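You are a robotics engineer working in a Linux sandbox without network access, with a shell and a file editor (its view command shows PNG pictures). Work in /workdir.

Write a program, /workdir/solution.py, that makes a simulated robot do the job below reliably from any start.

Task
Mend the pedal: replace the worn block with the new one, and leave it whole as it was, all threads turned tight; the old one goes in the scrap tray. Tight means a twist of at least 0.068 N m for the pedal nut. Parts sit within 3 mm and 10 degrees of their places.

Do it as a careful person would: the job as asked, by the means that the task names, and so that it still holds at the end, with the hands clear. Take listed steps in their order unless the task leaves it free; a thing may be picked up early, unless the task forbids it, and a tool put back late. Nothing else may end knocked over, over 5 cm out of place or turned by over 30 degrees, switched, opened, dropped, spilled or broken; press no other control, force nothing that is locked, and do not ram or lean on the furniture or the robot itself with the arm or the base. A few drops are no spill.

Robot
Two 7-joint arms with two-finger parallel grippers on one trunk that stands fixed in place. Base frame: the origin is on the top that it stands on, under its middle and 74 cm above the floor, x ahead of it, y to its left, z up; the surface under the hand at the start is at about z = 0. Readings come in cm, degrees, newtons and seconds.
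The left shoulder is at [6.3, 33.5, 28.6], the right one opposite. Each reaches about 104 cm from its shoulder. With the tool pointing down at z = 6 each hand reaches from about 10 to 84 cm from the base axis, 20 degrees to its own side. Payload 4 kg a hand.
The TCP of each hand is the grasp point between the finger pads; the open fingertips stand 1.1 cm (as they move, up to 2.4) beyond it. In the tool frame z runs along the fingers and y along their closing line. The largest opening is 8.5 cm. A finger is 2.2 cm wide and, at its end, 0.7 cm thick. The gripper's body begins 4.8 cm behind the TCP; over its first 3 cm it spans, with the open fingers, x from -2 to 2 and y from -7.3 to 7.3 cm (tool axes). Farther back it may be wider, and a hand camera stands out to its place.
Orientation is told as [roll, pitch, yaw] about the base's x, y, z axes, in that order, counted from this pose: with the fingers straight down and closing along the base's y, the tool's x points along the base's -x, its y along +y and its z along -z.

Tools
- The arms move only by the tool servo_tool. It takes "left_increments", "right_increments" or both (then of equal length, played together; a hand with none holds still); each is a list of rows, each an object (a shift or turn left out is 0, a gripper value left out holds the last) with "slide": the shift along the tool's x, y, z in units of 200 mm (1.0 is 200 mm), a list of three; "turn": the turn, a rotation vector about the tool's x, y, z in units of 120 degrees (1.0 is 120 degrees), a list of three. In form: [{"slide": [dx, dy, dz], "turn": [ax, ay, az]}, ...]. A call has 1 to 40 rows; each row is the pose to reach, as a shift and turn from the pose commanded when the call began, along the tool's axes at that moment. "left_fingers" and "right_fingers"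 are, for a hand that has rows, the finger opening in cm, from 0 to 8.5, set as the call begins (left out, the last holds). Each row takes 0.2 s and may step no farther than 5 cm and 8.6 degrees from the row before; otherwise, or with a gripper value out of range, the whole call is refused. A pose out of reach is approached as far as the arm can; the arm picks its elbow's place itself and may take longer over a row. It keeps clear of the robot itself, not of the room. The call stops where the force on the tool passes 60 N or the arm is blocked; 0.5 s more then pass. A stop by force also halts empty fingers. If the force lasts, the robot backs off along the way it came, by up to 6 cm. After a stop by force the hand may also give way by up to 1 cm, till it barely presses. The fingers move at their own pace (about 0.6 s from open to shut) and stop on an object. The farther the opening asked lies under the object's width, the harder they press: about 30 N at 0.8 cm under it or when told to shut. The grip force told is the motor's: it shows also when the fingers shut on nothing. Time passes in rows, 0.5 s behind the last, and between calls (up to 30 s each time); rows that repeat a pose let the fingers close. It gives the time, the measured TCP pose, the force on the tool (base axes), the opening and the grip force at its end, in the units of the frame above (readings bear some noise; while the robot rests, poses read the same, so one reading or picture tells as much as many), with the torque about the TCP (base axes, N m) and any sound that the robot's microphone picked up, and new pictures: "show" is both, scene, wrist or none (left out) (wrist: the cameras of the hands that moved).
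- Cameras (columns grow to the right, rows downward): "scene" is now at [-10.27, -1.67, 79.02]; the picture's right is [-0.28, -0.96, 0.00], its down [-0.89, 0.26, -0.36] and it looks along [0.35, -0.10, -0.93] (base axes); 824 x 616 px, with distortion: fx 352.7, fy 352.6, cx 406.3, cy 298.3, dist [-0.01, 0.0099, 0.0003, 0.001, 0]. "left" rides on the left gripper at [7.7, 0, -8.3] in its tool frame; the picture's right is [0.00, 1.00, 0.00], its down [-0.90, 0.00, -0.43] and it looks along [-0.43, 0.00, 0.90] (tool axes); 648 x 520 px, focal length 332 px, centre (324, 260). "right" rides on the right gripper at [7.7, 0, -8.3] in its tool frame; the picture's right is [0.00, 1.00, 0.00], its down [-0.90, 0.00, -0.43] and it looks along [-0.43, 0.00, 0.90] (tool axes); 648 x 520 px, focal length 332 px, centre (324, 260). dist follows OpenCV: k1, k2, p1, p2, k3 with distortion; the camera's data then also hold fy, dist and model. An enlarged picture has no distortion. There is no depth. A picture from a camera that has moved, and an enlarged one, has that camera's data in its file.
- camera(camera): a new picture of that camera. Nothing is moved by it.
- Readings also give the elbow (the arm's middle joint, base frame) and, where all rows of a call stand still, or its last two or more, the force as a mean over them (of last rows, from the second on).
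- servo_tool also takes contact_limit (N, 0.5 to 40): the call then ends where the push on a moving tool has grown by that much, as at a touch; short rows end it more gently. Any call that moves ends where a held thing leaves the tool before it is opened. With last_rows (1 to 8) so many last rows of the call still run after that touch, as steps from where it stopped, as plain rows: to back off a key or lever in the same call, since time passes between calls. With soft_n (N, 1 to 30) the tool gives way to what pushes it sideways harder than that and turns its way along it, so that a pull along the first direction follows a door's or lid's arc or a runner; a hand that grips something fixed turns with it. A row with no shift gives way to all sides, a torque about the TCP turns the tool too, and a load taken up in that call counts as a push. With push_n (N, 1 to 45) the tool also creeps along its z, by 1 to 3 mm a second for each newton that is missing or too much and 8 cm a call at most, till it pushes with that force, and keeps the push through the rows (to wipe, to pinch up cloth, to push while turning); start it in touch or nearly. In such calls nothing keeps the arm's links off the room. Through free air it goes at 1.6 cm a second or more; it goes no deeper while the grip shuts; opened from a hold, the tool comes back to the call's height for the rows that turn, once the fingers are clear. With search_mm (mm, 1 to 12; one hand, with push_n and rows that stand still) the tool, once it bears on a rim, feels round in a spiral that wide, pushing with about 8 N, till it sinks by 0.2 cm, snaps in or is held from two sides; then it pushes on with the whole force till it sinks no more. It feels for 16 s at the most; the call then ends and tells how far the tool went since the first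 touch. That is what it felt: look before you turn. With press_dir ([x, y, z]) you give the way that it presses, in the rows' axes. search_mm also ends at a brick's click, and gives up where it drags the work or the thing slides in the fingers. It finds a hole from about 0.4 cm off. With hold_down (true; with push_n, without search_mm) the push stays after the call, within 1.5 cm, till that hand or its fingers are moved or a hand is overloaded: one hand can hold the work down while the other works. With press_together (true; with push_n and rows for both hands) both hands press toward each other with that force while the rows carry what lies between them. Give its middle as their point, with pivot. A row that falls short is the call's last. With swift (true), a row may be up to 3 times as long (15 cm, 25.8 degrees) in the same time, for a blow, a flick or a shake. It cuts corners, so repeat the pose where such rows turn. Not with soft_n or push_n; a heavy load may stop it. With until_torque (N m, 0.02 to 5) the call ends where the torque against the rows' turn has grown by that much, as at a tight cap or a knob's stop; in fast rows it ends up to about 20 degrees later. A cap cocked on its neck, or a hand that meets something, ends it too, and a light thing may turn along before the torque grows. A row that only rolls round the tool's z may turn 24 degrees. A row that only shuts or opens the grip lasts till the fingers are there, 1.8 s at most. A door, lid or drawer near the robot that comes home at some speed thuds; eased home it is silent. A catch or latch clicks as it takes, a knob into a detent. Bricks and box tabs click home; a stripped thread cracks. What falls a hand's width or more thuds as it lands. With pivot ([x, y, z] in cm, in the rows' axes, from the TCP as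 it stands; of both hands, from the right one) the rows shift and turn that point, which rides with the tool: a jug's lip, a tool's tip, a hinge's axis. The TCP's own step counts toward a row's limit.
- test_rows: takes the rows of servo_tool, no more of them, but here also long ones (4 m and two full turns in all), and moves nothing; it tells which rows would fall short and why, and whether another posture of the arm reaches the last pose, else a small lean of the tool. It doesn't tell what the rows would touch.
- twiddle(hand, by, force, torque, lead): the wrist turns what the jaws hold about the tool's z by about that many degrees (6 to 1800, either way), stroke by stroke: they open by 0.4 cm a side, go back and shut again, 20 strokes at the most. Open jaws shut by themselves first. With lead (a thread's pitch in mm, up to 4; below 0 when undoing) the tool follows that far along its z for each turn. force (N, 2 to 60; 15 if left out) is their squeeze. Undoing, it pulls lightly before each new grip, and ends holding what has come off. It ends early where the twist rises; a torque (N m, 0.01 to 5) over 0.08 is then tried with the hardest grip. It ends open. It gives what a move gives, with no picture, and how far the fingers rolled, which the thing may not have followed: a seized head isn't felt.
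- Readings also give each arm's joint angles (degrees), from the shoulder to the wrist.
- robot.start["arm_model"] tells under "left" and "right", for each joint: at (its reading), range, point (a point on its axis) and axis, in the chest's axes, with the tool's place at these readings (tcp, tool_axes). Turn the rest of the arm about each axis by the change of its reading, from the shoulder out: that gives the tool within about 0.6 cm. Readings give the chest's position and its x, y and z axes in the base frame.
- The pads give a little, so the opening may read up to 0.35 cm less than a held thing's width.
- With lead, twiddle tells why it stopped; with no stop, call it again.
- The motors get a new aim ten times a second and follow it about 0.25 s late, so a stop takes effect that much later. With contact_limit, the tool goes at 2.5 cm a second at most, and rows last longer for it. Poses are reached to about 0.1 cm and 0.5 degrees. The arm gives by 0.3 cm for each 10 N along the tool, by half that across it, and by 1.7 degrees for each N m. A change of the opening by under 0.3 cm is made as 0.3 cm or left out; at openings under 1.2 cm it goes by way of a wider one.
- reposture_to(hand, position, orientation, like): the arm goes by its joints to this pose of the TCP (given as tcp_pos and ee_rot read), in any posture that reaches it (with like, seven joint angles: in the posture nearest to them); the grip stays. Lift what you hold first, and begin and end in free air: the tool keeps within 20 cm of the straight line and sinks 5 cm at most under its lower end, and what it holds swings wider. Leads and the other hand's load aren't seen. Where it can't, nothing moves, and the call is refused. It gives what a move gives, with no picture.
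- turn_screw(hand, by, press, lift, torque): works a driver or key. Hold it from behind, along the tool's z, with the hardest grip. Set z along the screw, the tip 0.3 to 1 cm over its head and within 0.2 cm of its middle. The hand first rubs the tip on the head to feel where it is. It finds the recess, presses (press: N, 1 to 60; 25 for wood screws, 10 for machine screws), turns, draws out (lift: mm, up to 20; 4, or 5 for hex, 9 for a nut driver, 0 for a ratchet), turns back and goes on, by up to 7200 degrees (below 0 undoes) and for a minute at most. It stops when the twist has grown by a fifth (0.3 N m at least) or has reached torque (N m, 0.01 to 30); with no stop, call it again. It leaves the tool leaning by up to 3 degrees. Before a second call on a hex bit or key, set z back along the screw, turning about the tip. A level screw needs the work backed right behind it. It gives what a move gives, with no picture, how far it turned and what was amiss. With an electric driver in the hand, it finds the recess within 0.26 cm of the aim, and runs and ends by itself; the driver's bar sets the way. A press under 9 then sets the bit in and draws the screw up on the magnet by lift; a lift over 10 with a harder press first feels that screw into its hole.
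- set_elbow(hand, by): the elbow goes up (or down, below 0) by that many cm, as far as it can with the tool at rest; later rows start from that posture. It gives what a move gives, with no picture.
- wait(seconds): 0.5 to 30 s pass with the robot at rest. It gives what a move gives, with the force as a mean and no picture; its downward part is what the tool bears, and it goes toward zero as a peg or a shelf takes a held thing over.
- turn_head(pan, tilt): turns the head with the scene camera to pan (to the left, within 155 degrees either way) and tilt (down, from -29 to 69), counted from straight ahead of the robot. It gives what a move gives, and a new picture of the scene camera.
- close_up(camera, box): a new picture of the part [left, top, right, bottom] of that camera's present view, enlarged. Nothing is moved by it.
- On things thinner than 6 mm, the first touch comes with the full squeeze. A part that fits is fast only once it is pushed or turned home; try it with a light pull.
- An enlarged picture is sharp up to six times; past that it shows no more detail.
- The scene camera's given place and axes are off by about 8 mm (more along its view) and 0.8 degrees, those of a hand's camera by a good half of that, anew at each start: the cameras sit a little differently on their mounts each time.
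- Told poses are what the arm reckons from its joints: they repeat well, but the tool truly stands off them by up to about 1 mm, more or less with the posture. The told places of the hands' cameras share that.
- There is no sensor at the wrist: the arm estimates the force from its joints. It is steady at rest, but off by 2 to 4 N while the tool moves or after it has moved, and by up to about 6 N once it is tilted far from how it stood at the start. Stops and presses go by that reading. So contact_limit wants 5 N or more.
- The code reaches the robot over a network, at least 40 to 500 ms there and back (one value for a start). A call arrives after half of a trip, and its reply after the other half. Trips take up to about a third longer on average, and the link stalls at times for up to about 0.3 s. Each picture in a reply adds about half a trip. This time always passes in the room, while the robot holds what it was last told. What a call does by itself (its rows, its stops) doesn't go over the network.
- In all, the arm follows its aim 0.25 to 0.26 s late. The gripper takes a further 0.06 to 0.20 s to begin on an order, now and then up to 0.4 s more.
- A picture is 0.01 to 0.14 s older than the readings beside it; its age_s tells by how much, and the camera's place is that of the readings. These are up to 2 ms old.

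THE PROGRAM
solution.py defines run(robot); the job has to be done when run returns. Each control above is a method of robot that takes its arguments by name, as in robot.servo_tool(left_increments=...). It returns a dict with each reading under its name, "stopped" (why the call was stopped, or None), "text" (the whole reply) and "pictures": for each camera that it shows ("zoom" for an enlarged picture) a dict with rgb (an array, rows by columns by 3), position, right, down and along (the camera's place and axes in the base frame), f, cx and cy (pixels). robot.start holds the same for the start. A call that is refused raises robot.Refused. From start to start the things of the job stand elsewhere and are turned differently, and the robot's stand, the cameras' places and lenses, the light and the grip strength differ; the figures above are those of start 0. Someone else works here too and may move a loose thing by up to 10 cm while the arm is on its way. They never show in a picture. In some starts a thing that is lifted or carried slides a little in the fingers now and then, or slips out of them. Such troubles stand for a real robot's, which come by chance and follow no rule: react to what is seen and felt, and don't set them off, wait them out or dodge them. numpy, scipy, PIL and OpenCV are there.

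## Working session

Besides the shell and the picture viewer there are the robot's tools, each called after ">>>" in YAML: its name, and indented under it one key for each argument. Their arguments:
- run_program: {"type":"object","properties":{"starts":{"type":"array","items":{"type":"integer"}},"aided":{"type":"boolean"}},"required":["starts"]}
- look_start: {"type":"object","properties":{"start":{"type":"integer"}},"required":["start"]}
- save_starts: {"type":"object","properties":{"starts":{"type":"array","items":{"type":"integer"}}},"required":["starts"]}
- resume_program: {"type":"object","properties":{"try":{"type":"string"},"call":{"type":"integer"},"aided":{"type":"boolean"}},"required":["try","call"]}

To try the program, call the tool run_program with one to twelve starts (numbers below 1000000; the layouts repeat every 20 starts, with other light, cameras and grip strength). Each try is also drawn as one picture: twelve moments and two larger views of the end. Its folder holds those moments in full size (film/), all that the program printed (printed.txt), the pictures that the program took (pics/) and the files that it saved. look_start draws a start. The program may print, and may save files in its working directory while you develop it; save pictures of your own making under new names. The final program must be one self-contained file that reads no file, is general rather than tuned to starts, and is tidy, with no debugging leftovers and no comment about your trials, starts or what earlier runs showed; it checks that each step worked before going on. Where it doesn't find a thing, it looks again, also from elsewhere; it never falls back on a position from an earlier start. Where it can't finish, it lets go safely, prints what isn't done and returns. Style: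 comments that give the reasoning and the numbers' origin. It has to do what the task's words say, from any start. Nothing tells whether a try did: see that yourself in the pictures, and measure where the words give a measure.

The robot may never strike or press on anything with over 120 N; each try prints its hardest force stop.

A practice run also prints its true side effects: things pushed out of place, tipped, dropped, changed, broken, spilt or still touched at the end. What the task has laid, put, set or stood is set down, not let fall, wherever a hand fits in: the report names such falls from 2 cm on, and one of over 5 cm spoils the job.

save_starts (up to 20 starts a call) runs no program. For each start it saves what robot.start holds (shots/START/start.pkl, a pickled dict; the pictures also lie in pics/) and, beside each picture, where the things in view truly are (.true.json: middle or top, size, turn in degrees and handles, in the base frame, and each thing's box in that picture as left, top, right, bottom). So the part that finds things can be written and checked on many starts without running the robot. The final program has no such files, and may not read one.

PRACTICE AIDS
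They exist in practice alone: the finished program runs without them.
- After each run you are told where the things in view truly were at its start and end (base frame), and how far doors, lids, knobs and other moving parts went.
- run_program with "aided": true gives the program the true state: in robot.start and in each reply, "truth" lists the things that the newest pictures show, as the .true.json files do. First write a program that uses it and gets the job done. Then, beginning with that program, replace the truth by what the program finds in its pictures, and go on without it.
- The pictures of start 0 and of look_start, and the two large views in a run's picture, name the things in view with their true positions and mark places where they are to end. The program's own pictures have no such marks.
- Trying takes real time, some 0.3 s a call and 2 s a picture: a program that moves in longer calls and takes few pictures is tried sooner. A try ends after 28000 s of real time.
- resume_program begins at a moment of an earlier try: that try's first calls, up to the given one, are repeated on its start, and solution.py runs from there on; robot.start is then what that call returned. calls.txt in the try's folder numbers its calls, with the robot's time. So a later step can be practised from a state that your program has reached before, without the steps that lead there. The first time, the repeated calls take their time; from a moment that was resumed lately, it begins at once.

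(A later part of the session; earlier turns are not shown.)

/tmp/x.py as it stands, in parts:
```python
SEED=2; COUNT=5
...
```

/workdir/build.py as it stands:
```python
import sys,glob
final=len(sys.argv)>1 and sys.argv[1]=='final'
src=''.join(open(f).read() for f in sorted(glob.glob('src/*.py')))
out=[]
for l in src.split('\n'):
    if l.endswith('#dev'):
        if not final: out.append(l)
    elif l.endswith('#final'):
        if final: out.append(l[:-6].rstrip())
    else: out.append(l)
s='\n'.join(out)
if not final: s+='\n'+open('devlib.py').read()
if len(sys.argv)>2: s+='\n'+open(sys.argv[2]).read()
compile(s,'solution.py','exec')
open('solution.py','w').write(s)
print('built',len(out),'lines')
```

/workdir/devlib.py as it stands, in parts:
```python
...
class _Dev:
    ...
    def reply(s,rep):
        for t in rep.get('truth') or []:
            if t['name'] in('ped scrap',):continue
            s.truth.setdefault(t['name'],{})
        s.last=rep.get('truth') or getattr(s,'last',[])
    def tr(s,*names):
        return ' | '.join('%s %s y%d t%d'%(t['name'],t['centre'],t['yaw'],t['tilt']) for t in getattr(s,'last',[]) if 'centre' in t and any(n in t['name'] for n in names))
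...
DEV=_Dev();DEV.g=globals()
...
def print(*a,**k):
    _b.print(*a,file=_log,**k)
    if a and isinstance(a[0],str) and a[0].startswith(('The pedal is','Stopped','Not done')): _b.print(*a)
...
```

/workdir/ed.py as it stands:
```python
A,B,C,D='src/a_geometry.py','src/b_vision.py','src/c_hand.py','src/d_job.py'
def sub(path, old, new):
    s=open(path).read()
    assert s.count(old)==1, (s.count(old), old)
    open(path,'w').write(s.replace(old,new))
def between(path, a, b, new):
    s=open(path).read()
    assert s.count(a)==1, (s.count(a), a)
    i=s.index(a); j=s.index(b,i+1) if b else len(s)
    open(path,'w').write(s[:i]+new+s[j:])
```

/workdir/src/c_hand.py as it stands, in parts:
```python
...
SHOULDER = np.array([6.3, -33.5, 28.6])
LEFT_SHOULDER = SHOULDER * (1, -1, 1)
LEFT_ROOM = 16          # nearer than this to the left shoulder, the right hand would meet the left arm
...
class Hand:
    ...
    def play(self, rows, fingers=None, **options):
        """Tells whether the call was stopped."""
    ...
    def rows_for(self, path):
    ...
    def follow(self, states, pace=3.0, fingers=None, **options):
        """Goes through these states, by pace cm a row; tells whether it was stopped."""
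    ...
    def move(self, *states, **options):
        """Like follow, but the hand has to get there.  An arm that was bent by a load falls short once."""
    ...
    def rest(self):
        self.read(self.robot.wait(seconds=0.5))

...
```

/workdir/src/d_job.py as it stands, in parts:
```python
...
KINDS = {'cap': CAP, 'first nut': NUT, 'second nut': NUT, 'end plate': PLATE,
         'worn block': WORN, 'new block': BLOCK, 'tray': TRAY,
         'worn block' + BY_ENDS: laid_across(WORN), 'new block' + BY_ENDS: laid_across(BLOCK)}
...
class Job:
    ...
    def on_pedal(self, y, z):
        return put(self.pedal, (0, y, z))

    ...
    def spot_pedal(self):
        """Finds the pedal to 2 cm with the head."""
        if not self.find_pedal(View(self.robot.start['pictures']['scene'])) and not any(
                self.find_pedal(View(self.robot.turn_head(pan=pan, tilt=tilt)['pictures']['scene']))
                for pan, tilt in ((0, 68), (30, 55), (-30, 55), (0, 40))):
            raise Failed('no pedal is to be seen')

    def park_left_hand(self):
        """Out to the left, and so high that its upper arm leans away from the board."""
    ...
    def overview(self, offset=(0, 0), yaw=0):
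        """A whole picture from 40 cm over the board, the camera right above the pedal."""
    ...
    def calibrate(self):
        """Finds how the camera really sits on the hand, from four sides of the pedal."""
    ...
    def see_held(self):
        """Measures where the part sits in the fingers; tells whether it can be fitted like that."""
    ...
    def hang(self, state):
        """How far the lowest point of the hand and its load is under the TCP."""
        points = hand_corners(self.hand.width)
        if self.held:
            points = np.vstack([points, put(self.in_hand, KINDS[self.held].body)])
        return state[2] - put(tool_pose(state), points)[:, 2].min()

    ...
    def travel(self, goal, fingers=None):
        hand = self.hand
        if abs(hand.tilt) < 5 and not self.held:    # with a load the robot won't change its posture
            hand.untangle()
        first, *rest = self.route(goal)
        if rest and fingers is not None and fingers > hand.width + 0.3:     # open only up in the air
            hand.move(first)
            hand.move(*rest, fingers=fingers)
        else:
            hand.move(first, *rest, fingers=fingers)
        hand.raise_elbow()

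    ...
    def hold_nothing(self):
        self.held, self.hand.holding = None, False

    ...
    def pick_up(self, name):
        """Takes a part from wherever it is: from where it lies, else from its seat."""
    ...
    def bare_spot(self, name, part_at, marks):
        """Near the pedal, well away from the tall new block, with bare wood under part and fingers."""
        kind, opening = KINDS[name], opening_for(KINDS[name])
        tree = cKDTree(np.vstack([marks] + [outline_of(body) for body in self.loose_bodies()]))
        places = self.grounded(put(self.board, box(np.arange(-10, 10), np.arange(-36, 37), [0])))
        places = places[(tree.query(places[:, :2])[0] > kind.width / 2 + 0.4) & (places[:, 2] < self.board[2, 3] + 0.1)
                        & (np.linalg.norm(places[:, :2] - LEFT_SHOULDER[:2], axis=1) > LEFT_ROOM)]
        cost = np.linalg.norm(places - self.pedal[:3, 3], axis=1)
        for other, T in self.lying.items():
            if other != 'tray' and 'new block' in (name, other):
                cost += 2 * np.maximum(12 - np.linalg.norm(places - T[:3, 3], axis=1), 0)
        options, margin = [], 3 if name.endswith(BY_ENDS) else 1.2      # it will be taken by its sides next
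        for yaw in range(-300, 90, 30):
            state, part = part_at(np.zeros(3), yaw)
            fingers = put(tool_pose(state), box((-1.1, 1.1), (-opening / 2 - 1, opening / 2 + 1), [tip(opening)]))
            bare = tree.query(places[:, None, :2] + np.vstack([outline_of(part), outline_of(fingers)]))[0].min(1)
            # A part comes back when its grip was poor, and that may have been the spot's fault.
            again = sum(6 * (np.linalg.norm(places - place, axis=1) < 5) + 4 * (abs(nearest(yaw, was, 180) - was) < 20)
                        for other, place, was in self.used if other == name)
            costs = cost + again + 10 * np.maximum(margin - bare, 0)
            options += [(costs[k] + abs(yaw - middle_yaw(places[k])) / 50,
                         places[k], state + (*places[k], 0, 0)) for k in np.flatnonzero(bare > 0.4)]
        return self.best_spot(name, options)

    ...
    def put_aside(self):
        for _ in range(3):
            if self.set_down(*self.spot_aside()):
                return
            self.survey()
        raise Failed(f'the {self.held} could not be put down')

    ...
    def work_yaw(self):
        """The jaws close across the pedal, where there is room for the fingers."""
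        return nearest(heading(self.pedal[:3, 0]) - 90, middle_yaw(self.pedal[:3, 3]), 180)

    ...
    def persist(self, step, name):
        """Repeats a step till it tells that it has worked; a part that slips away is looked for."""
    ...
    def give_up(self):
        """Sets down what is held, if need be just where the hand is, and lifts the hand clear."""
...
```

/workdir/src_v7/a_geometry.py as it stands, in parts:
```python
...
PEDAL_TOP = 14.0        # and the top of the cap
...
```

```bash
cd /workdir && for d in runs/053_start*; do echo == $d; grep -E 'INJECT|TROUBLE|Stopped|DRAG |SHORT' $d/log.txt | sed 's/| scrap tray.* t0//; s/| pedal.*//' | cut -c1-180 | head -24; done
```

```text
== runs/053_start0
INJECT 0 share 0.80 -> worn block [22.8, -10.3, 3.7] y-90 t70 
INJECT scrapped SET DOWN worn block [23.0, -9.0, 2.5] y148 t90  500
[ 547.8] DRAG worn block by [2.8 1. ]: p [19.97 -9.22  6.06] yaw -180.0 tilt 0.0 w 0.00 F [0.3 0.2 3.4] el [17.09, -19.11, 66.7]  rubber block [23.5, 11.2, 9.4] y-90 t0 | new block
INJECT 1 share 0.80 -> worn block [22.6, -5.9, 2.5] y-117 t90 
INJECT scrapped SET DOWN worn block [24.1, -8.1, 2.5] y167 t90  635
INJECT 2 share 0.40 -> worn block [25.2, -6.3, 2.5] y117 t90 
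INJECT scrapped SET DOWN worn block [24.2, -8.2, 2.5] y-89 t90  728
INJECT 3 share 0.60 -> worn block [23.8, -6.4, 2.5] y-59 t90 
INJECT scrapped SET DOWN worn block [24.4, -7.7, 2.5] y90 t90  820
INJECT 4 share 0.00 -> worn block [32.1, -6.6, 3.6] y-108 t50 
INJECT scrapped SET DOWN worn block [23.9, -7.8, 5.1] y-97 t0  916
== runs/053_start10
INJECT 0 share 0.10 -> worn block [24.6, -1.0, 3.9] y-157 t63 
INJECT scrapped SET DOWN worn block [22.9, -5.8, 5.1] y-91 t0  529
INJECT 1 share 0.80 -> worn block [27.2, -5.7, 4.2] y-72 t64 
INJECT scrapped SET DOWN worn block [23.3, -8.6, 2.5] y90 t90  620
INJECT 2 share 0.00 -> worn block [21.8, -1.4, 4.1] y172 t124 
INJECT scrapped SET DOWN worn block [23.0, -7.8, 5.1] y-89 t180  724
INJECT 3 share 0.60 -> worn block [22.7, -4.8, 5.1] y-98 t180 
INJECT scrapped SET DOWN worn block [22.9, -8.4, 5.1] y-89 t180  811
INJECT 4 share 0.80 -> worn block [22.6, -11.4, 4.0] y-89 t115 
INJECT scrapped SET DOWN worn block [23.1, -8.4, 2.5] y169 t90  898
== runs/053_start11
INJECT 0 share 0.80 -> worn block [22.5, -11.4, 4.0] y-90 t66 
INJECT scrapped SET DOWN worn block [23.0, -8.5, 2.5] y167 t90  448
INJECT 1 share 0.00 -> worn block [26.9, -1.1, 4.0] y0 t57 
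   TROUBLE best_spot <- spot_in_tray <- scrap <- persist <run_path>.Failed: there is no place to put the worn block
[ 574.2] SHORT of [  23.6   38.4   11.9 -120.4   15. ]: p [23.84 36.76 13.33] yaw -114.3 tilt 0.4 w 3.98 F [ 1.1 -0.8  0.6] el [16.69, 6.51, 38.29]  
[ 632.1] SHORT of [ 28.   36.3  19.5 -90.1   0. ]: p [27.94 36.07 19.44] yaw -90.0 tilt 4.3 w 0.82 F [ 1.3 -0.9 -0.9] el [19.01, 4.79, 41.78]  
[ 633.4] SHORT of [ 28.   36.3  19.5 -90.1   0. ]: p [27.81 35.94 19.33] yaw -90.0 tilt 3.9 w 0.82 F [ 2.7 -0.9 -0.3] el [18.79, 4.88, 41.71]  
   TROUBLE move <- travel <- overview <- survey <- scrap <- persist <run_path>.Failed: the arm did not get where it was sent
[ 637.6] SHORT of [ 27.8  35.7  20.3 -90.    0. ]: p [27.81 35.62 20.31] yaw -90.0 tilt 4.0 w 1.60 F [ 2.1 -0.3  1.1] el [19.01, 4.69, 42.0]  
[ 638.6] SHORT of [ 27.8  35.7  20.3 -90.    0. ]: p [27.72 35.42 20.21] yaw -90.0 tilt 3.5 w 1.60 F [ 1.4 -0.2  0. ] el [18.9, 4.7, 42.0]  
   TROUBLE move <- travel <- overview <- survey <- scrap <- persist <run_path>.Failed: the arm did not get where it was sent
   TROUBLE move <- travel <- overview <- survey <- scrap <- persist <- run <run_path>.Failed: the arm did not get where it was sent
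Stopped the arm did not get where it was sent
== runs/053_start16
INJECT 0 share 0.10 -> worn block [22.6, -10.9, 4.0] y-29 t60 
   TROUBLE best_spot <- spot_in_tray <- scrap <- persist <run_path>.Failed: there is no place to put the worn block
INJECT scrapped SET DOWN worn block [23.9, -18.1, 2.5] y-90 t90  550
INJECT 1 share 0.00 -> worn block [24.5, -11.5, 4.0] y-6 t122 
   TROUBLE best_spot <- spot_in_tray <- scrap <- persist <run_path>.Failed: there is no place to put the worn block
INJECT scrapped SET DOWN worn block [23.3, -18.6, 2.5] y89 t90  720
INJECT 2 share 0.40 -> worn block [28.0, -8.2, 4.2] y-174 t58 
INJECT scrapped SET DOWN worn block [23.3, -18.6, 2.5] y89 t90  824
INJECT 3 share 0.40 -> worn block [27.2, -9.7, 2.1] y119 t90 
[ 891.6] DRAG worn block by [-1.5  0. ]: p [26.79 -9.39  5.89] yaw -195.0 tilt -15.1 w 0.00 F [-0.3 -0.1  0.9] el [20.4, -14.69, 63.58]  rubber block [23.5, 1.3, 9.4] y-90 t0 | new
[ 908.4] DRAG worn block by [1.5 0. ]: p [26.11 -9.48  5.88] yaw -195.1 tilt -15.2 w 0.00 F [-0.2  0.2  0.9] el [20.31, -15.1, 63.89]  rubber block [23.5, 1.3, 9.4] y-90 t0 | new b
[ 925.8] DRAG worn block by [-1.5  0. ]: p [27.15 -9.5   5.88] yaw -179.6 tilt -15.1 w 0.00 F [-1.  -0.6  1.1] el [20.89, -14.49, 63.31]  rubber block [23.5, 1.3, 9.4] y-90 t0 | ne
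[ 942.7] DRAG worn block by [ 1.4 -0.5]: p [26.41 -9.45  5.89] yaw -180.2 tilt -14.8 w 0.00 F [0.1 0.5 2.1] el [20.49, -14.61, 63.6]  rubber block [23.5, 1.3, 9.4] y-90 t0 | new bl
[ 959.7] DRAG worn block by [-1.5  0. ]: p [26.82 -9.53  5.89] yaw -194.9 tilt -14.9 w 0.00 F [0.7 0.4 1.7] el [20.8, -15.39, 63.81]  rubber block [23.5, 1.3, 9.4] y-90 t0 | new bl
[ 976.8] DRAG worn block by [1.5 0. ]: p [26.27 -9.69  5.88] yaw -179.9 tilt -15.0 w 0.00 F [-0.5 -0.7  1.7] el [20.81, -15.11, 63.71]  rubber block [23.5, 1.3, 9.4] y-90 t0 | new 
[ 993.5] DRAG worn block by [-1.5  0. ]: p [27.07 -9.65  5.88] yaw -180.1 tilt -15.0 w 0.00 F [-0.2  1.6  2.5] el [21.3, -15.2, 63.5]  rubber block [23.5, 1.3, 9.4] y-90 t0 | new b
[1010.2] DRAG worn block by [ 1.4 -0.5]: p [26.65 -9.46  5.89] yaw -180.0 tilt -15.0 w 0.00 F [-0.5  0.5  2.5] el [21.1, -15.09, 63.5]  rubber block [23.5, 1.3, 9.4] y-90 t0 | new 
   TROUBLE pick_up <- scrap <- persist <run_path>.Failed: the worn block could not be picked up
INJECT scrapped SET DOWN worn block [23.8, -18.2, 2.5] y-91 t90  1118
INJECT 4 share 0.60 -> worn block [25.6, -17.2, 3.8] y89 t70 
INJECT scrapped SET DOWN worn block [23.2, -19.2, 2.5] y153 t90  1224
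== runs/053_start17
INJECT 0 share 0.80 -> worn block [25.8, -10.2, 5.1] y-90 t0 
INJECT scrapped SET DOWN worn block [26.0, -9.9, 5.1] y-90 t0  518
INJECT 1 share 0.40 -> worn block [27.8, -2.6, 7.2] y-100 t14 
INJECT scrapped SET DOWN worn block [25.9, -9.6, 5.1] y-180 t0  618
INJECT 2 share 0.00 -> worn block [33.6, 2.5, 4.3] y0 t124 
INJECT scrapped SET DOWN worn block [26.1, -8.5, 2.5] y79 t90  713
INJECT 3 share 0.60 -> worn block [25.8, -8.1, 2.5] y-61 t90 
INJECT scrapped SET DOWN worn block [26.5, -10.2, 2.5] y91 t90  814
INJECT 4 share 0.20 -> worn block [24.8, -12.1, 2.5] y-101 t90 
INJECT scrapped SET DOWN worn block [26.0, -10.0, 2.5] y-20 t90  912
== runs/053_start2
INJECT 0 share 0.60 -> worn block [28.9, -14.6, 2.5] y179 t90 
INJECT scrapped SET DOWN worn block [28.6, -13.5, 2.5] y90 t90  464
INJECT 1 share 0.80 -> worn block [27.8, -11.1, 2.5] y112 t90 
INJECT scrapped SET DOWN worn block [28.6, -13.4, 2.5] y-92 t90  555
INJECT 2 share 0.60 -> worn block [29.0, -11.2, 2.5] y-153 t90 
INJECT scrapped SET DOWN worn block [28.7, -13.3, 2.5] y159 t90  638
INJECT 3 share 0.60 -> worn block [29.5, -12.1, 2.5] y113 t90 
INJECT scrapped SET DOWN worn block [28.7, -12.8, 2.5] y177 t90  722
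INJECT 4 share 0.10 -> worn block [27.4, -8.4, 4.7] y0 t51 
INJECT scrapped SET DOWN worn block [27.9, -13.0, 5.1] y88 t0  833
```

```bash
cd /workdir && n=$(grep -n 'INJECT 1' runs/053_start11/log.txt | cut -d: -f1); tail -n +$n runs/053_start11/log.txt | grep -v 'doubt\|fit#' | sed 's/rubber block.*worn block/worn/' | uniq -c | cut -c1-250 | head -40
```

```text
      1 INJECT 1 share 0.00 -> worn block [26.9, -1.1, 4.0] y0 t57 | pedal [23.5  8. ]
      1       truth scrap tray [22.9, -8.4, 2.3] y-90 t0
      7       truth worn [26.9, -1.1, 4.0] y0 t57
      1    grasp worn block [ 26.7   0.6   5.7 -85.4  15. ] 0.0 0 merit 2.3
      2       truth worn [26.9, -1.1, 4.0] y0 t57
      1 [ 526.3] closed on worn block: p [26.8   0.12  4.74] yaw -90.2 tilt 15.0 w 2.30 F [ 0.2 -0.8  1.7] el [24.5, -19.42, 63.82]  
      1    TROUBLE best_spot <- spot_in_tray <- scrap <- persist <run_path>.Failed: there is no place to put the worn block
      1    SLID worn block [-1.46 -0.03  0.42] t57 -> [-1.44  0.03  0.37] t42 at 538.3 (held 10.1 s)
      1       truth scrap tray [22.9, -8.4, 2.3] y-90 t0
      1       truth worn [30.9, 8.1, 32.6] y89 t42
      1    unreachable [  26.4   36.3    2.5 -150.    47.4]  row 6, 7 (row 6: the arm would meet the other arm; short by 3.5 cm and 12.0 degrees; no clear posture reaches the last po
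      1    spot for worn block [  23.2   37.5    2.5 -120.    47.4] need 2
      1       in hand [-3.95 -0.   -2.3 ] rot [-180.   -42.6 -180. ] -> [-4.04  0.03 -2.29] rot [ 180.   -42.6 -179.9] q 0.88 truth worn block foot~[-1.41 -0.02  4.22] t90 (hand tilt 48)
      1 [ 555.3] set down worn block: p [23.22 37.6   2.55] yaw -120.2 tilt 47.3 w 2.26 F [0.4 0.5 0.5] el [-0.89, 3.5, 48.42]  
      1       truth worn [22.9, 37.0, 1.2] y-30 t90
      1       truth scrap tray [22.9, -8.4, 2.3] y-90 t0
      2       truth worn [22.9, 37.0, 1.2] y-30 t90
      1    unreachable [  23.7   38.6    2.5 -120.4    7.5]  row 4 (row 4: joint 4 at its end (1 is at the shoulder); short by 1.1 cm and 2.0 degrees; another posture of the arm reac
      1    grasp worn block [  23.6   38.4    2.6 -120.4   15. ] 0.0 0 merit 3.3
      1 [ 574.2] SHORT of [  23.6   38.4   11.9 -120.4   15. ]: p [23.84 36.76 13.33] yaw -114.3 tilt 0.4 w 3.98 F [ 1.1 -0.8  0.6] el [16.69, 6.51, 38.29]  
      1 ['right hand out of reach, approached as far as the arm can: row 20 (row 20: joint 4 at its end (1 is at the shoulder); short by 2.2 cm and 6.0 degrees)', "right joints allow a turn about the tool's z of: [160.0, -180.0]"]
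      2       truth worn [22.9, 37.0, 1.2] y-30 t90
      1 [ 586.9] touched ground, error -0.05: p [23.63 38.32  2.42] yaw -120.3 tilt 14.9 w 3.98 F [ 0.6 -0.6  1.9] el [14.21, 4.1, 46.81]  
      1 [ 588.2] closed on worn block: p [23.7  38.33  2.54] yaw -120.3 tilt 15.0 w 2.26 F [ 0.9 -0.6  2.8] el [14.2, 4.01, 46.81]  
      1    spot for worn block [21.4 -8.4  3.9 -0.2 15. ] need 1
      1    SLID worn block [-1.89 -0.04  0.91] t90 -> [-1.2  -0.06  3.77] t102 at 598.4 (held 8.2 s)
      1       truth scrap tray [22.9, -8.4, 2.3] y-90 t0
      1    spot for worn block [21.5 -8.4  3.9 -0.3 15. ] need 1
      1    SLID worn block [-1.2  -0.06  3.77] t102 -> [-1.46 -0.03  3.49] t109 at 601.5 (held 11.3 s)
      1       in hand [-5.49  0.    0.04] rot [179.9 -75.  180. ] -> [-5.5  -0.12  0.04] rot [-179.6  -75.   179.6] q 0.29 truth worn block foot~[-1.46 -0.03  7.29] t109 (hand tilt 15)
      1    SLIDSEEN worn block [-3.77 -0.12 -0.44] rot [-179.4  -51.3  180. ] q 0.65 after 0.29 worn block foot~[-1.46 -0.03  7.29] t109 (hand tilt 15)
      1    SLID worn block [-1.44  0.03  3.5 ] t109 -> [-1.38 -0.01  3.44] t94 at 611.3 (held 21.1 s)
      1       truth scrap tray [23.4, -8.3, 2.3] y-91 t0
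      1       truth worn [30.9, 8.0, 29.5] y91 t94
      1    spot for worn block [ 28.   36.4   3.1 -90.   38.7] need 2
      1       in hand [-3.77 -0.12 -0.44] rot [-179.4  -51.3  180. ] -> [-3.79 -0.14 -0.45] rot [-179.2  -51.3  179.9] q 0.73 truth worn block foot~[-1.39  0.03  7.26] t133 (hand tilt 39)
      1    SLID worn block [-1.39  0.03  3.46] t133 -> [-1.31  2.1   4.51] t90 at 620.8 (held 30.6 s)
      1    STOP stopped in row 2 (right hand): the held thing left the tool; the commanded pose is now the measured one
      1 [ 620.8] DROPPED worn block: p [28.02 36.3   5.55] yaw -90.0 tilt 38.7 w 0.00 F [2.2 0.3 0.1] el [26.22, -4.8, 52.3]  
      1 [ 632.1] SHORT of [ 28.   36.3  19.5 -90.1   0. ]: p [27.94 36.07 19.44] yaw -90.0 tilt 4.3 w 0.82 F [ 1.3 -0.9 -0.9] el [19.01, 4.79, 41.78]  
```

```bash
cd /workdir && cat > /tmp/e.py <<'EOF'
from ed import *
sub(D,"""            hand.move(first)
            hand.move(*rest, fingers=fingers)
""","""            hand.follow([first])
            hand.move(*rest, fingers=fingers)
""")
sub(D,"""        places = places[(tree.query(places[:, :2])[0] > kind.width / 2 + 0.4) & (places[:, 2] < self.board[2, 3] + 0.1)
                        & (np.linalg.norm(places[:, :2] - LEFT_SHOULDER[:2], axis=1) > LEFT_ROOM)]
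""","""        places = places[(tree.query(places[:, :2])[0] > kind.width / 2 + 0.4) & (places[:, 2] < self.board[2, 3] + 0.1)
                        & (np.linalg.norm(places[:, :2] - LEFT_SHOULDER[:2], axis=1) > LEFT_ROOM)
                        & (np.linalg.norm(places[:, :2] - SHOULDER[:2], axis=1) < 69)]      # to be taken from above
""")
EOF
python3 /tmp/e.py && cat drop.py
```

```text
def run(robot):
    job = Job(robot); hand = job.hand
    job.spot_pedal(); job.park_left_hand(); job.calibrate()
    rng = np.random.default_rng(int(abs(robot.start['right_tcp_pos'][0]) * 100) + SEED)
    def regain(name):
        if not job.held: job.pick_up(name)
        if job.see_held(): return True
        job.put_aside(); return False
    try:
        for name in STRIP: job.persist(job.strip, name)
        job.survey()
        for trial, name in enumerate(TRIALS):
            job.persist(regain, name)
            DEV.say('REGAINED %s %s' % (name, DEV.held_truth()))
            # somewhere between the pedal and the place where it would be put
            place, yaw = job.spot_in_tray() if name == 'worn block' else job.spot_aside()
            seat = job.on_pedal(job.seats[name][0], PEDAL_TOP + 1.5)
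            share = rng.choice([0, 0.15, 0.4, 0.7, 1.0])
            state = np.array([*(seat[:2] + share * (place - seat)[:2] + rng.normal(0, 0.7, 2)), seat[2], job.work_yaw() + share * (yaw - job.work_yaw()), 0])
            state[2] += job.hang(state) - (rng.uniform(0, 10) if share == 1 else 0)
            job.travel(state)
            way = (place - seat) * (1, 1, 0); way *= rng.choice([0, 3, 3]) / np.linalg.norm(way) * (share < 1)
            job.hold_nothing()
            hand.play(hand.rows_for([state + (*(way * k), 0, 0) for k in (0.5, 1, 2, 2)]), KINDS[name].width + 0.5)
            hand.rest(); hand.rest()
            DEV.got(robot.camera(camera='scene'))
            print('INJECT %d %s share %.2f from %s ->' % (trial, name, share, state.round(1)), DEV.tr(name.split()[-1]), '| pedal', job.pedal[:2, 3].round(1))
        job.persist(regain, name)
        DEV.say('REGAINED %s %s' % (name, DEV.held_truth()))
        job.put_aside(); job.overview()
        print('The pedal is fine')
    except (Failed, robot.Refused) as failure:
        DEV.trouble(); print('Stopped', failure); DEV.fail()
```

```bash
cd /workdir && cat > drop_new.py <<'EOF'
def run(robot):
    job = Job(robot); hand = job.hand; name = 'new block'
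    job.spot_pedal(); job.park_left_hand(); job.calibrate()
    rng = np.random.default_rng(int(abs(robot.start['right_tcp_pos'][0]) * 100) + SEED)
    def regain(name):
        job.pick_up(name)
        if job.see_held(): return True
        job.put_aside(); return False
    try:
        for each in ('cap', 'first nut', 'second nut', 'end plate'): job.persist(job.strip, each)
        job.persist(job.scrap, 'worn block')
        place = job.lying[name][:3, 3].copy()
        for trial in range(COUNT):
            job.persist(regain, name)
            print('INJECT regained', DEV.held_truth(), round(hand.reply['clock']))
            seat = job.on_pedal(job.seats[name][0], PEDAL_TOP + 1.5)
            share = rng.choice([0, 0.2, 0.5, 0.8, 1, 1, 1])
            state = np.array([*(seat[:2] + share * (place - seat)[:2] + rng.normal(0, 0.5, 2)), seat[2], job.work_yaw() + share * rng.uniform(-45, 45), 0])
            state[2] += job.hang(state) - (rng.uniform(0, 12) if share == 1 else 0)
            try:
                job.travel(state)
                way = (seat - place) * (1, 1, 0); way *= rng.choice([0, 3, 3]) / np.linalg.norm(way) * (0 < share < 1)
                job.hold_nothing()
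                hand.play(hand.rows_for([state + (*(way * k), 0, 0) for k in (0.5, 1, 1.5, 1.5)]), KINDS[name].width + 0.5)
            except Dropped: job.hold_nothing()
            job.fallen.add(name); hand.rest(); hand.rest()
            DEV.got(robot.camera(camera='scene'))
            print('INJECT %d share %.2f ->' % (trial, share), DEV.tr('new block'), '| pedal', job.pedal[:2, 3].round(1))
        job.persist(job.refit, name)
        print('INJECT refitted', DEV.tr('new block', 'worn'), round(hand.reply['clock']))
        job.overview()
        print('The pedal is fine')
    except (Failed, robot.Refused) as failure:
        DEV.trouble(); print('Stopped', failure); job.give_up(); DEV.fail()
EOF
(echo "SEED=1; COUNT=4"; cat drop_new.py) > /tmp/x.py && python3 build.py dev /tmp/x.py
```

```text
built 1809 lines
```

>>> run_program:
  starts: [1,3,4,6,9,12]
  aided: true

```text
start 1: the program ran to its end; ended at 821 s after 395 calls; force stops 0; side effects: ped block1 was dropped, not set down; picture: runs/054_start1/film.png
truly, at the start (base frame, cm): rubber block middle [23.5, 16.3, 9.4], turned -90.0 degrees; new block middle [23.5, 21.4, 4.7], turned 31.0 degrees; end plate middle [23.5, 13.0, 13.3], turned -90.0 degrees; pedal nut middle [23.5, 16.3, 14.0], turned -90.0 degrees; pedal nut middle [23.5, 9.7, 14.0], turned -90.0 degrees; pedal cap middle [23.5, 13.0, 14.2], turned -90.0 degrees; worn block middle [23.5, 9.7, 9.4], turned -90.0 degrees; ped scrap top [23.0, -3.5, 1.3], turned -90.0 degrees; pedal leaflet middle [48.8, 11.6, 13.3], turned -98.0 degrees; scrap tray middle [23.0, -3.5, 2.3], turned -90.0 degrees; pedal body middle [23.5, 13.0, 7.5], turned -90.0 degrees; pedal board middle [23.0, 13.0, 0.8], turned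 -90.0 degrees
truly, at the end (base frame, cm): rubber block middle [23.7, 16.2, 9.4], turned -90.0 degrees; new block middle [23.7, 9.6, 9.4], turned 89.0 degrees; end plate middle [28.0, 30.0, 1.1], turned -89.0 degrees; pedal nut middle [31.8, -13.2, 0.6], turned 0.0 degrees; pedal nut middle [31.1, 24.0, 1.5], turned -90.0 degrees; pedal cap middle [25.9, -13.1, 0.7], turned -90.0 degrees; worn block middle [23.0, -3.4, 5.1], turned -90.0 degrees; ped scrap top [23.1, -3.5, 1.3], turned -90.0 degrees; pedal body middle [23.7, 12.9, 7.5], turned -90.0 degrees; pedal leaflet middle [48.8, 11.6, 13.3], turned -98.0 degrees; pedal board middle [23.1, 13.0, 0.8], turned -90.0 degrees; scrap tray middle [23.1, -3.5, 2.3], turned -90.0 degrees
The pedal is fine

start 3: the program ran to its end; ended at 544 s after 299 calls; force stops 0; side effects: none; picture: runs/054_start3/film.png
truly, at the start (base frame, cm): rubber block middle [23.5, 11.3, 9.4], turned -90.0 degrees; new block middle [21.2, 27.8, 4.7], turned -34.0 degrees; end plate middle [23.5, 8.0, 13.3], turned -90.0 degrees; pedal nut middle [23.5, 11.3, 14.0], turned -90.0 degrees; pedal nut middle [23.5, 4.7, 14.0], turned -90.0 degrees; pedal cap middle [23.5, 8.0, 14.2], turned -90.0 degrees; worn block middle [23.5, 4.7, 9.4], turned -90.0 degrees; ped scrap top [23.0, -8.5, 1.3], turned -90.0 degrees; pedal leaflet middle [48.8, 5.2, 13.3], turned -91.0 degrees; scrap tray middle [23.0, -8.5, 2.3], turned -90.0 degrees; pedal body middle [23.5, 8.0, 7.5], turned -90.0 degrees
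truly, at the end (base frame, cm): rubber block middle [23.6, 11.3, 9.4], turned -90.0 degrees; new block middle [23.6, 4.7, 9.4], turned -179.0 degrees; end plate middle [32.1, -21.1, 0.2], turned -150.0 degrees; pedal nut middle [28.9, 24.9, 1.5], turned -150.0 degrees; pedal nut middle [18.0, 18.9, 1.5], turned -150.0 degrees; pedal cap middle [28.1, 15.5, 1.6], turned 176.0 degrees; worn block middle [23.0, -8.5, 5.1], turned -90.0 degrees; ped scrap top [23.0, -8.5, 1.3], turned -90.0 degrees; pedal body middle [23.6, 8.0, 7.5], turned -90.0 degrees; pedal leaflet middle [48.8, 5.2, 13.3], turned -91.0 degrees; pedal board middle [23.0, 8.0, 0.8], turned -90.0 degrees; scrap tray middle [23.0, -8.5, 2.3], turned -90.0 degrees
The pedal is fine

start 4: the program ran to its end; ended at 629 s after 330 calls; force stops 0; side effects: ped block1 was dropped, not set down; picture: runs/054_start4/film.png
truly, at the start (base frame, cm): rubber block middle [23.5, 11.3, 9.4], turned -90.0 degrees; new block middle [22.9, 30.8, 4.7], turned 140.0 degrees; end plate middle [23.5, 8.0, 13.3], turned -90.0 degrees; pedal nut middle [23.5, 11.3, 14.0], turned -90.0 degrees; pedal nut middle [23.5, 4.7, 14.0], turned -90.0 degrees; pedal cap middle [23.5, 8.0, 14.2], turned -90.0 degrees; worn block middle [23.5, 4.7, 9.4], turned -90.0 degrees; ped scrap top [23.0, -8.5, 1.3], turned -90.0 degrees; pedal leaflet middle [45.6, 16.1, 13.3], turned -92.0 degrees; scrap tray middle [23.0, -8.5, 2.3], turned -90.0 degrees; pedal body middle [23.5, 8.0, 7.5], turned -90.0 degrees; pedal board middle [23.0, 8.0, 0.8], turned -90.0 degrees
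truly, at the end (base frame, cm): rubber block middle [23.5, 11.2, 9.4], turned -90.0 degrees; new block middle [23.5, 4.6, 9.4], turned -179.0 degrees; end plate middle [17.8, 18.9, 1.1], turned -60.0 degrees; pedal nut middle [31.2, -19.0, 0.6], turned -150.0 degrees; pedal nut middle [28.8, 25.0, 1.5], turned 0.0 degrees; pedal cap middle [29.8, 20.0, 1.6], turned 0.0 degrees; worn block middle [23.0, -8.5, 5.1], turned -89.0 degrees; ped scrap top [23.0, -8.7, 1.3], turned -89.0 degrees; pedal leaflet middle [45.6, 16.1, 13.3], turned -92.0 degrees; pedal body middle [23.5, 7.9, 7.5], turned -90.0 degrees; pedal board middle [23.0, 7.9, 0.8], turned -90.0 degrees; scrap tray middle [23.0, -8.7, 2.3], turned -89.0 degrees
The pedal is fine

start 6: the program ran to its end; ended at 550 s after 494 calls; force stops 0; side effects: none; picture: runs/054_start6/film.png
truly, at the start (base frame, cm): rubber block middle [18.5, 1.3, 9.4], turned -90.0 degrees; new block middle [23.3, 18.4, 4.7], turned -88.0 degrees; end plate middle [18.5, -2.0, 13.3], turned -90.0 degrees; pedal nut middle [18.5, 1.3, 14.0], turned -90.0 degrees; pedal nut middle [18.5, -5.3, 14.0], turned -90.0 degrees; pedal cap middle [18.5, -2.0, 14.2], turned -90.0 degrees; worn block middle [18.5, -5.3, 9.4], turned -90.0 degrees; ped scrap top [18.0, -18.5, 1.3], turned -90.0 degrees; pedal leaflet middle [39.9, 5.6, 13.3], turned -91.0 degrees; scrap tray middle [18.0, -18.5, 2.3], turned -90.0 degrees; pedal body middle [18.5, -2.0, 7.5], turned -90.0 degrees
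truly, at the end (base frame, cm): rubber block middle [18.5, 1.3, 9.4], turned -92.0 degrees; new block middle [6.0, -5.2, 1.2], turned -177.0 degrees; end plate middle [13.0, 10.0, 1.1], turned -90.0 degrees; pedal nut middle [24.0, 10.0, 1.5], turned 150.0 degrees; pedal nut middle [19.0, 16.0, 1.5], turned 179.0 degrees; pedal cap middle [22.1, 30.0, 0.7], turned -90.0 degrees; worn block middle [20.6, -15.5, 5.1], turned -90.0 degrees; ped scrap top [18.0, -18.5, 1.3], turned -90.0 degrees; pedal body middle [18.5, -2.0, 7.5], turned -90.0 degrees; pedal board middle [18.0, -2.0, 0.8], turned -90.0 degrees; pedal leaflet middle [39.9, 5.6, 13.3], turned -91.0 degrees; scrap tray middle [18.0, -18.5, 2.3], turned -90.0 degrees
Stopped there is no room to grasp the new block

start 9: the program ran to its end; ended at 733 s after 348 calls; force stops 0; side effects: ped block1 was dropped, not set down; picture: runs/054_start9/film.png
truly, at the start (base frame, cm): rubber block middle [28.5, 11.3, 9.4], turned -90.0 degrees; new block middle [34.4, 27.3, 4.7], turned -92.0 degrees; end plate middle [28.5, 8.0, 13.3], turned -90.0 degrees; pedal nut middle [28.5, 11.3, 14.0], turned -90.0 degrees; pedal nut middle [28.5, 4.7, 14.0], turned -90.0 degrees; pedal cap middle [28.5, 8.0, 14.2], turned -90.0 degrees; worn block middle [28.5, 4.7, 9.4], turned -90.0 degrees; ped scrap top [28.0, -8.5, 1.3], turned -90.0 degrees; pedal leaflet middle [54.4, 5.4, 13.3], turned -100.0 degrees; scrap tray middle [28.0, -8.5, 2.3], turned -90.0 degrees; pedal body middle [28.5, 8.0, 7.5], turned -90.0 degrees; pedal board middle [28.0, 8.0, 0.8], turned -90.0 degrees
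truly, at the end (base frame, cm): rubber block middle [28.4, 11.3, 9.4], turned -90.0 degrees; new block middle [28.4, 4.8, 9.4], turned -1.0 degrees; end plate middle [22.8, 23.0, 1.1], turned -60.0 degrees; pedal nut middle [19.8, 16.1, 1.5], turned 90.0 degrees; pedal nut middle [33.8, 19.1, 1.5], turned 59.0 degrees; pedal cap middle [34.0, -18.0, 0.7], turned -90.0 degrees; worn block middle [28.0, -8.3, 5.1], turned -90.0 degrees; ped scrap top [28.0, -8.5, 1.3], turned -90.0 degrees; pedal body middle [28.4, 8.0, 7.5], turned -90.0 degrees; pedal leaflet middle [54.4, 5.4, 13.3], turned -100.0 degrees; pedal board middle [28.0, 8.0, 0.8], turned -90.0 degrees; scrap tray middle [28.0, -8.5, 2.3], turned -90.0 degrees
The pedal is fine

start 12: the program ran to its end; ended at 917 s after 480 calls; force stops 0; side effects: ped block1 was dropped, not set down; picture: runs/054_start12/film.png
truly, at the start (base frame, cm): rubber block middle [28.5, 16.3, 9.4], turned -90.0 degrees; new block middle [27.1, 20.8, 4.7], turned -97.0 degrees; end plate middle [28.5, 13.0, 13.3], turned -90.0 degrees; pedal nut middle [28.5, 16.3, 14.0], turned -90.0 degrees; pedal nut middle [28.5, 9.7, 14.0], turned -90.0 degrees; pedal cap middle [28.5, 13.0, 14.2], turned -90.0 degrees; worn block middle [28.5, 9.7, 9.4], turned -90.0 degrees; ped scrap top [28.0, -3.5, 1.3], turned -90.0 degrees; pedal leaflet middle [55.0, 5.1, 13.3], turned -81.0 degrees; scrap tray middle [28.0, -3.5, 2.3], turned -90.0 degrees; pedal body middle [28.5, 13.0, 7.5], turned -90.0 degrees; pedal board middle [28.0, 13.0, 0.8], turned -90.0 degrees
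truly, at the end (base frame, cm): rubber block middle [28.4, 16.3, 9.4], turned -90.0 degrees; new block middle [28.4, 9.7, 9.4], turned 180.0 degrees; end plate middle [23.0, 30.1, 1.1], turned -90.0 degrees; pedal nut middle [31.8, -13.1, 0.6], turned -1.0 degrees; pedal nut middle [27.8, -14.0, 0.6], turned 180.0 degrees; pedal cap middle [34.0, 29.1, 1.6], turned 0.0 degrees; worn block middle [27.9, -3.4, 5.1], turned -90.0 degrees; ped scrap top [28.0, -3.5, 1.3], turned -90.0 degrees; pedal body middle [28.4, 13.0, 7.5], turned -90.0 degrees; pedal leaflet middle [55.0, 5.1, 13.3], turned -81.0 degrees; pedal board middle [28.0, 13.0, 0.8], turned -90.0 degrees; scrap tray middle [28.0, -3.5, 2.3], turned -90.0 degrees
The pedal is fine
```

```bash
cd /workdir && for d in runs/054_start*; do echo == $d; grep -E 'INJECT|TROUBLE|Stopped|DRAG |SHORT|searched' $d/log.txt | sed 's/| scrap tray.* t0//; s/| pedal.*//; s/ F \[.*//' | cut -c1-160 | head -24; done
```

```text
== runs/054_start1
INJECT regained new block foot~[ 0.26 -0.04  8.3 ] t0 (hand tilt -7) 473
INJECT 0 share 1.00 -> new block [23.4, 22.6, 4.7] y31 t0 
INJECT regained new block foot~[-0.04 -0.04  8.12] t1 (hand tilt -0) 501
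INJECT 1 share 1.00 -> new block [23.5, 22.1, 4.7] y-20 t0 
INJECT regained new block foot~[-0.01  0.01  7.93] t1 (hand tilt 0) 532
INJECT 2 share 0.80 -> new block [24.2, 24.5, 2.7] y20 t90 
[ 608.2] SHORT of [20.9 29.9  7.   0.  22.2]: p [20.92 29.77 19.9 ] yaw -5.6 tilt 0.2 w 2.33
INJECT regained new block foot~[-0.07 -0.04  8.11] t1 (hand tilt 0) 696
INJECT 3 share 0.80 -> new block [23.9, 25.1, 2.7] y-76 t90 
INJECT refitted new block [23.7, 9.6, 9.4] y89 t0 | worn block [23.0, -3.4, 5.1] y-90 t0 816
== runs/054_start12
INJECT regained new block foot~[ 0.22 -0.01  8.17] t1 (hand tilt -7) 436
INJECT 0 share 0.20 -> new block [21.6, 13.6, 3.6] y-59 t111 
INJECT regained new block foot~[ 0.03 -0.    8.08] t180 (hand tilt -0) 590
INJECT 1 share 0.20 -> new block [21.2, 9.9, 3.6] y-178 t66 
INJECT regained new block foot~[0.01 0.04 8.05] t1 (hand tilt -0) 722
INJECT 2 share 1.00 -> new block [26.5, 21.0, 4.7] y127 t0 
INJECT regained new block foot~[ 0.03 -0.02  7.96] t0 (hand tilt 0) 749
INJECT 3 share 0.80 -> new block [21.4, 17.9, 2.1] y24 t90 
[ 830.9] SHORT of [  20.     7.    11.4 -180.    59. ]: p [19.79  7.   11.68] yaw -180.2 tilt 44.2 w 2.31
[ 831.7] SHORT of [  20.     7.    11.4 -180.    59. ]: p [19.79  7.01 11.69] yaw -180.2 tilt 44.2 w 2.31
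   TROUBLE move <- set_down <- put_aside <- refit <- persist <run_path>.Failed: the arm did not get where it was sent
[ 906.7] searched new block: over home 0.29: p [28.42  9.72 14.01] yaw -90.5 tilt 0.1 w 2.31
INJECT refitted new block [28.4, 9.7, 9.4] y180 t0 | worn block [27.9, -3.4, 5.1] y-90 t0 912
== runs/054_start3
INJECT regained new block foot~[0.03 0.   7.98] t1 (hand tilt -0) 404
INJECT 0 share 1.00 -> new block [20.5, 27.5, 4.7] y-37 t0 
INJECT regained new block foot~[ 0.02 -0.05  7.93] t1 (hand tilt 0) 432
INJECT 1 share 1.00 -> new block [22.4, 27.7, 4.7] y27 t0 
INJECT regained new block foot~[0.08 0.01 8.  ] t0 (hand tilt 0) 458
INJECT 2 share 1.00 -> new block [21.2, 27.3, 4.7] y33 t0 
INJECT regained new block foot~[-0.06 -0.11  7.96] t1 (hand tilt 0) 484
INJECT 3 share 1.00 -> new block [21.7, 27.7, 4.7] y137 t0 
INJECT refitted new block [23.6, 4.7, 9.4] y-179 t0 | worn block [23.0, -8.5, 5.1] y-90 t0 540
== runs/054_start4
INJECT regained new block foot~[0.11 0.05 8.18] t0 (hand tilt -0) 436
INJECT 0 share 0.20 -> new block [19.1, -1.4, 4.0] y91 t121 
INJECT regained new block foot~[ 0.02 -0.02  8.09] t180 (hand tilt 0) 518
INJECT 1 share 1.00 -> new block [22.8, 30.6, 4.7] y174 t180 
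INJECT regained new block foot~[-0.03 -0.02  8.04] t180 (hand tilt 0) 548
INJECT 2 share 0.80 -> new block [23.1, 25.9, 4.7] y166 t180 
INJECT regained new block foot~[0.1  0.03 8.08] t179 (hand tilt 0) 574
INJECT 3 share 0.80 -> new block [23.0, 25.4, 4.7] y166 t180 
[ 618.3] searched new block: over home 0.53: p [23.51  4.47 14.3 ] yaw -88.9 tilt 0.6 w 2.40
INJECT refitted new block [23.5, 4.6, 9.4] y-179 t180 | worn block [23.0, -8.5, 5.1] y-89 t0 624
== runs/054_start6
INJECT regained new block foot~[-0.13 -0.03  8.09] t0 (hand tilt 0) 430
INJECT 0 share 0.20 -> new block [6.0, -5.2, 1.2] y-177 t90 
   TROUBLE make_room <- pick_up <- regain <- persist <run_path>.Failed: there is no room to grasp the new block
   TROUBLE make_room <- pick_up <- regain <- persist <run_path>.Failed: there is no room to grasp the new block
   TROUBLE make_room <- pick_up <- regain <- persist <run_path>.Failed: there is no room to grasp the new block
   TROUBLE make_room <- pick_up <- regain <- persist <- run <run_path>.Failed: there is no room to grasp the new block
Stopped there is no room to grasp the new block
== runs/054_start9
INJECT regained new block foot~[0.07 0.08 7.9 ] t0 (hand tilt 0) 491
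INJECT 0 share 1.00 -> new block [34.0, 27.5, 4.7] y-92 t0 
INJECT regained new block foot~[0.04 0.04 7.92] t0 (hand tilt 0) 520
INJECT 1 share 1.00 -> new block [34.1, 27.4, 4.7] y-71 t0 
INJECT regained new block foot~[0.   0.05 8.02] t0 (hand tilt -0) 549
INJECT 2 share 1.00 -> new block [35.2, 26.7, 4.7] y-49 t0 
INJECT regained new block foot~[ 0.02 -0.04  7.95] t0 (hand tilt 0) 579
INJECT 3 share 0.00 -> new block [34.1, 4.0, 4.0] y180 t120 
INJECT refitted new block [28.4, 4.8, 9.4] y-1 t180 | worn block [28.0, -8.3, 5.1] y-90 t0 727
```

```bash
cd /workdir && ls runs/054_start3 | grep -v '^[fk][0-9]\|^bare'; grep -l 'DROPPED' runs/*/log.txt runs/*/printed.txt 2>/dev/null | while read f; do echo "$f: $(grep -h 'DROPPED' $f | sed 's/: p .*//' | tr '\n' ';' | cut -c1-120) $(grep -c INJECT $f) $(grep -h 'mended\|Stopped' $f | head -1)"; done
```

```text
calls.txt
film
film.png
log.txt
pics
printed.txt
solution.py
runs/028_start8/log.txt: [ 483.8] DROPPED cap; 5 Stopped there is no room to grasp the cap
runs/031_start5/log.txt: [ 171.0] DROPPED cap;[ 249.7] DROPPED cap; 5 Stopped there is no room to grasp the cap
runs/037_start19/log.txt: [ 641.9] DROPPED end plate; 2 Stopped there is no room to grasp the end plate
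runs/043_start19/log.txt: [ 842.2] DROPPED end plate; 2 Stopped there is no room to grasp the end plate
runs/044_start11/log.txt: [ 616.0] DROPPED worn block; 1 Stopped the worn block cannot be got to its place
runs/047_start113/log.txt: [ 548.0] DROPPED end plate; 0 Stopped: the end plate could not be picked up.
runs/047_start130/log.txt: [ 413.2] DROPPED worn block; 0 Stopped: there is no room to grasp the worn block.
runs/053_start11/log.txt: [ 620.8] DROPPED worn block; 3 Stopped the arm did not get where it was sent
runs/026_start17/printed.txt: [ 425.7] DROPPED end plate; 0 Stopped: the new block cannot be got to its place.
```

```bash
cd /workdir && for s in 9 4; do echo == $s; n=$(grep -n 'INJECT' runs/054_start$s/log.txt | head -1| cut -d: -f1); tail -n +$n runs/054_start$s/log.txt | grep -v 'doubt\|fit#\|pedal truth' | sed 's/rubber block[^|]*| //; s/| worn block.*//; s/ F \[.*el \[[^]]*\]//' | uniq | cut -c1-170 | if [ $s = 9 ]; then tail -28; else head -20; fi; done
```

```text
== 9
      in hand [-0.04 -0.    8.01] rot [-0.2  0.1  0.2] -> [-0.09  0.03  8.1 ] rot [-0.1 -0.2  0.2] q 0.76 truth new block foot~[ 0.02 -0.04  7.95] t0 (hand tilt 0)
INJECT regained new block foot~[ 0.02 -0.04  7.95] t0 (hand tilt 0) 579
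INJECT 3 share 0.00 -> new block [34.1, 4.0, 4.0] y180 t120 | pedal [28.4  7.9]
      truth new block [34.1, 4.0, 4.0] y180 t120 
   grasp new block [ 33.3   4.2   6.5 -25.9   7.5] 0.7 0 merit 2.7
      truth new block [34.1, 4.0, 4.0] y180 t120 
[ 636.6] closed on new block: p [33.3   4.36  7.04] yaw -25.7 tilt 7.5 w 2.56  
      in hand [-4.68 -0.    4.48] rot [ -0.6 -66.7   0.7] -> [-4.66 -0.06  4.51] rot [ -0.1 -66.9   0.4] q 0.60 truth new block foot~[-1.25  0.    6.67] t119 (hand tilt 7
   SLIDSEEN new block [-4.84 -0.05  4.65] rot [  0.3 -67.8  -0. ] q 0.62 after 0.60 new block foot~[-1.25  0.    6.67] t119 (hand tilt 7)
   unreachable [  18.8    1.9    7.3 -180.    59. ]  row 8, 9 (row 8: the arm would meet the robot's body; short by 0.2 cm and 20.0 degrees; no clear posture reaches the 
   spot for new block [  19.1    3.9    7.3 -210.    59. ] need 2
      in hand [-4.66 -0.06  4.51] rot [ -0.1 -66.9   0.4] -> [-4.73 -0.03  4.51] rot [  0.2 -66.8   0.1] q 0.52 truth new block foot~[-1.28 -0.14  6.76] t170 (hand tilt 5
   SLIDSEEN new block [-5.05 -0.02  4.65] rot [  0.4 -69.   -0.2] q 0.51 after 0.52 new block foot~[-1.28 -0.14  6.76] t170 (hand tilt 59)
[ 659.9] set down new block: p [19.12  3.91  7.51] yaw -210.2 tilt 59.1 w 2.41  
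      truth new block [20.3, 3.5, 4.7] y-25 t180 
   grasp new block [  20.2    3.5    8.8 -114.5    0. ] 0.0 0 merit 3.6
      truth new block [20.3, 3.5, 4.7] y-25 t180 
[ 691.0] closed on new block: p [20.23  3.48  8.89] yaw -115.4 tilt -0.3 w 2.27  
      in hand [0.01 0.   8.03] rot [0.2 0.3 0.2] -> [-0.04 -0.02  8.1 ] rot [-0.2  0.2  0.2] q 0.95 truth new block foot~[0.1  0.02 7.98] t180 (hand tilt 0)
      in hand [-0.04 -0.02  8.1 ] rot [-0.2  0.2  0.2] -> [-0.07 -0.02  8.15] rot [-0.1  0.2  0.1] q 0.99 truth new block foot~[0.08 0.02 8.01] t180 (hand tilt -0)
   STOPPED AGAIN 14.55 after 21.29
   STOPPED AGAIN 14.14 after 14.55
   STOPPED AGAIN 13.85 after 14.14
   STOPPED AGAIN 13.58 after 13.85
[ 724.4] lowered new block: over home -0.09: p [28.35  4.65 13.58] yaw -90.9 tilt 0.3 w 2.27  new block [28.4, 4.8, 9.4] y-1 t180 
[ 724.4] seated new block: over home -0.09: p [28.35  4.65 13.58] yaw -90.9 tilt 0.3 w 2.27  new block [28.4, 4.8, 9.4] y-1 t180 
INJECT refitted new block [28.4, 4.8, 9.4] y-1 t180 
The pedal is fine
== 4
INJECT regained new block foot~[0.11 0.05 8.18] t0 (hand tilt -0) 436
INJECT 0 share 0.20 -> new block [19.1, -1.4, 4.0] y91 t121 | pedal [23.5  7.8]
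      truth new block [19.1, -1.4, 4.0] y91 t121 
   grasp new block [  19.5   -3.7    6.8 -261.1    0. ] -0.35 0 merit 4.3
      truth new block [19.1, -1.4, 4.0] y91 t121 
[ 469.2] closed on new block: p [19.32 -3.6   6.92] yaw -260.4 tilt -0.1 w 2.33  
      in hand [-5.34  0.    4.92] rot [ -0.2 -58.3   0.5] -> [-5.54  0.05  4.91] rot [ -0.4 -58.7   0.2] q 0.86 truth new block foot~[-2.26 -0.02  6.73] t121 (hand tilt -
   unreachable [  15.6    4.9    8.2 -180.    58.7]  row 7, 8 (row 7: the arm would meet the robot's body; short by 0.5 cm and 21.0 degrees; no clear posture reaches the 
   unreachable [  14.7    1.9    8.2 -180.    58.7]  row 6, 7 (row 6: the arm would meet the robot's body; short by 0.6 cm and 26.0 degrees; no clear posture reaches the 
   unreachable [  15.6    7.9    8.2 -180.    58.7]  row 7 (row 7: the arm would meet the robot's body; short by 0.1 cm and 3.0 degrees; another posture of the arm reache
   spot for new block [  14.8    4.6    8.2 -210.    58.7] need 2
      in hand [-5.54  0.05  4.91] rot [ -0.4 -58.7   0.2] -> [-5.58  0.1   4.93] rot [ -0.2 -58.9  -0.1] q 0.72 truth new block foot~[-2.25 -0.    6.73] t180 (hand tilt 5
[ 486.1] set down new block: p [14.85  4.63  8.16] yaw -210.2 tilt 58.9 w 2.33  
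      truth new block [16.0, 4.0, 4.7] y150 t180 
[ 503.2] elbow raised by 6.4: p [29.47  7.81 32.97] yaw 0.0 tilt 0.0 w 8.52  
      truth new block [16.0, 4.0, 4.7] y150 t180 
   grasp new block [  16.     3.8    8.9 -119.5    0. ] 0.0 0 merit 3.5
      truth new block [16.0, 4.0, 4.7] y150 t180 
[ 516.3] closed on new block: p [15.99  3.9   8.94] yaw -119.8 tilt 0.0 w 2.33  
      in hand [0. 0. 8.] rot [-0.3 -0.  -0. ] -> [ 0.02 -0.01  8.06] rot [ 0.1  0.  -0.1] q 0.95 truth new block foot~[ 0.02 -0.02  8.09] t180 (hand tilt 0)
```

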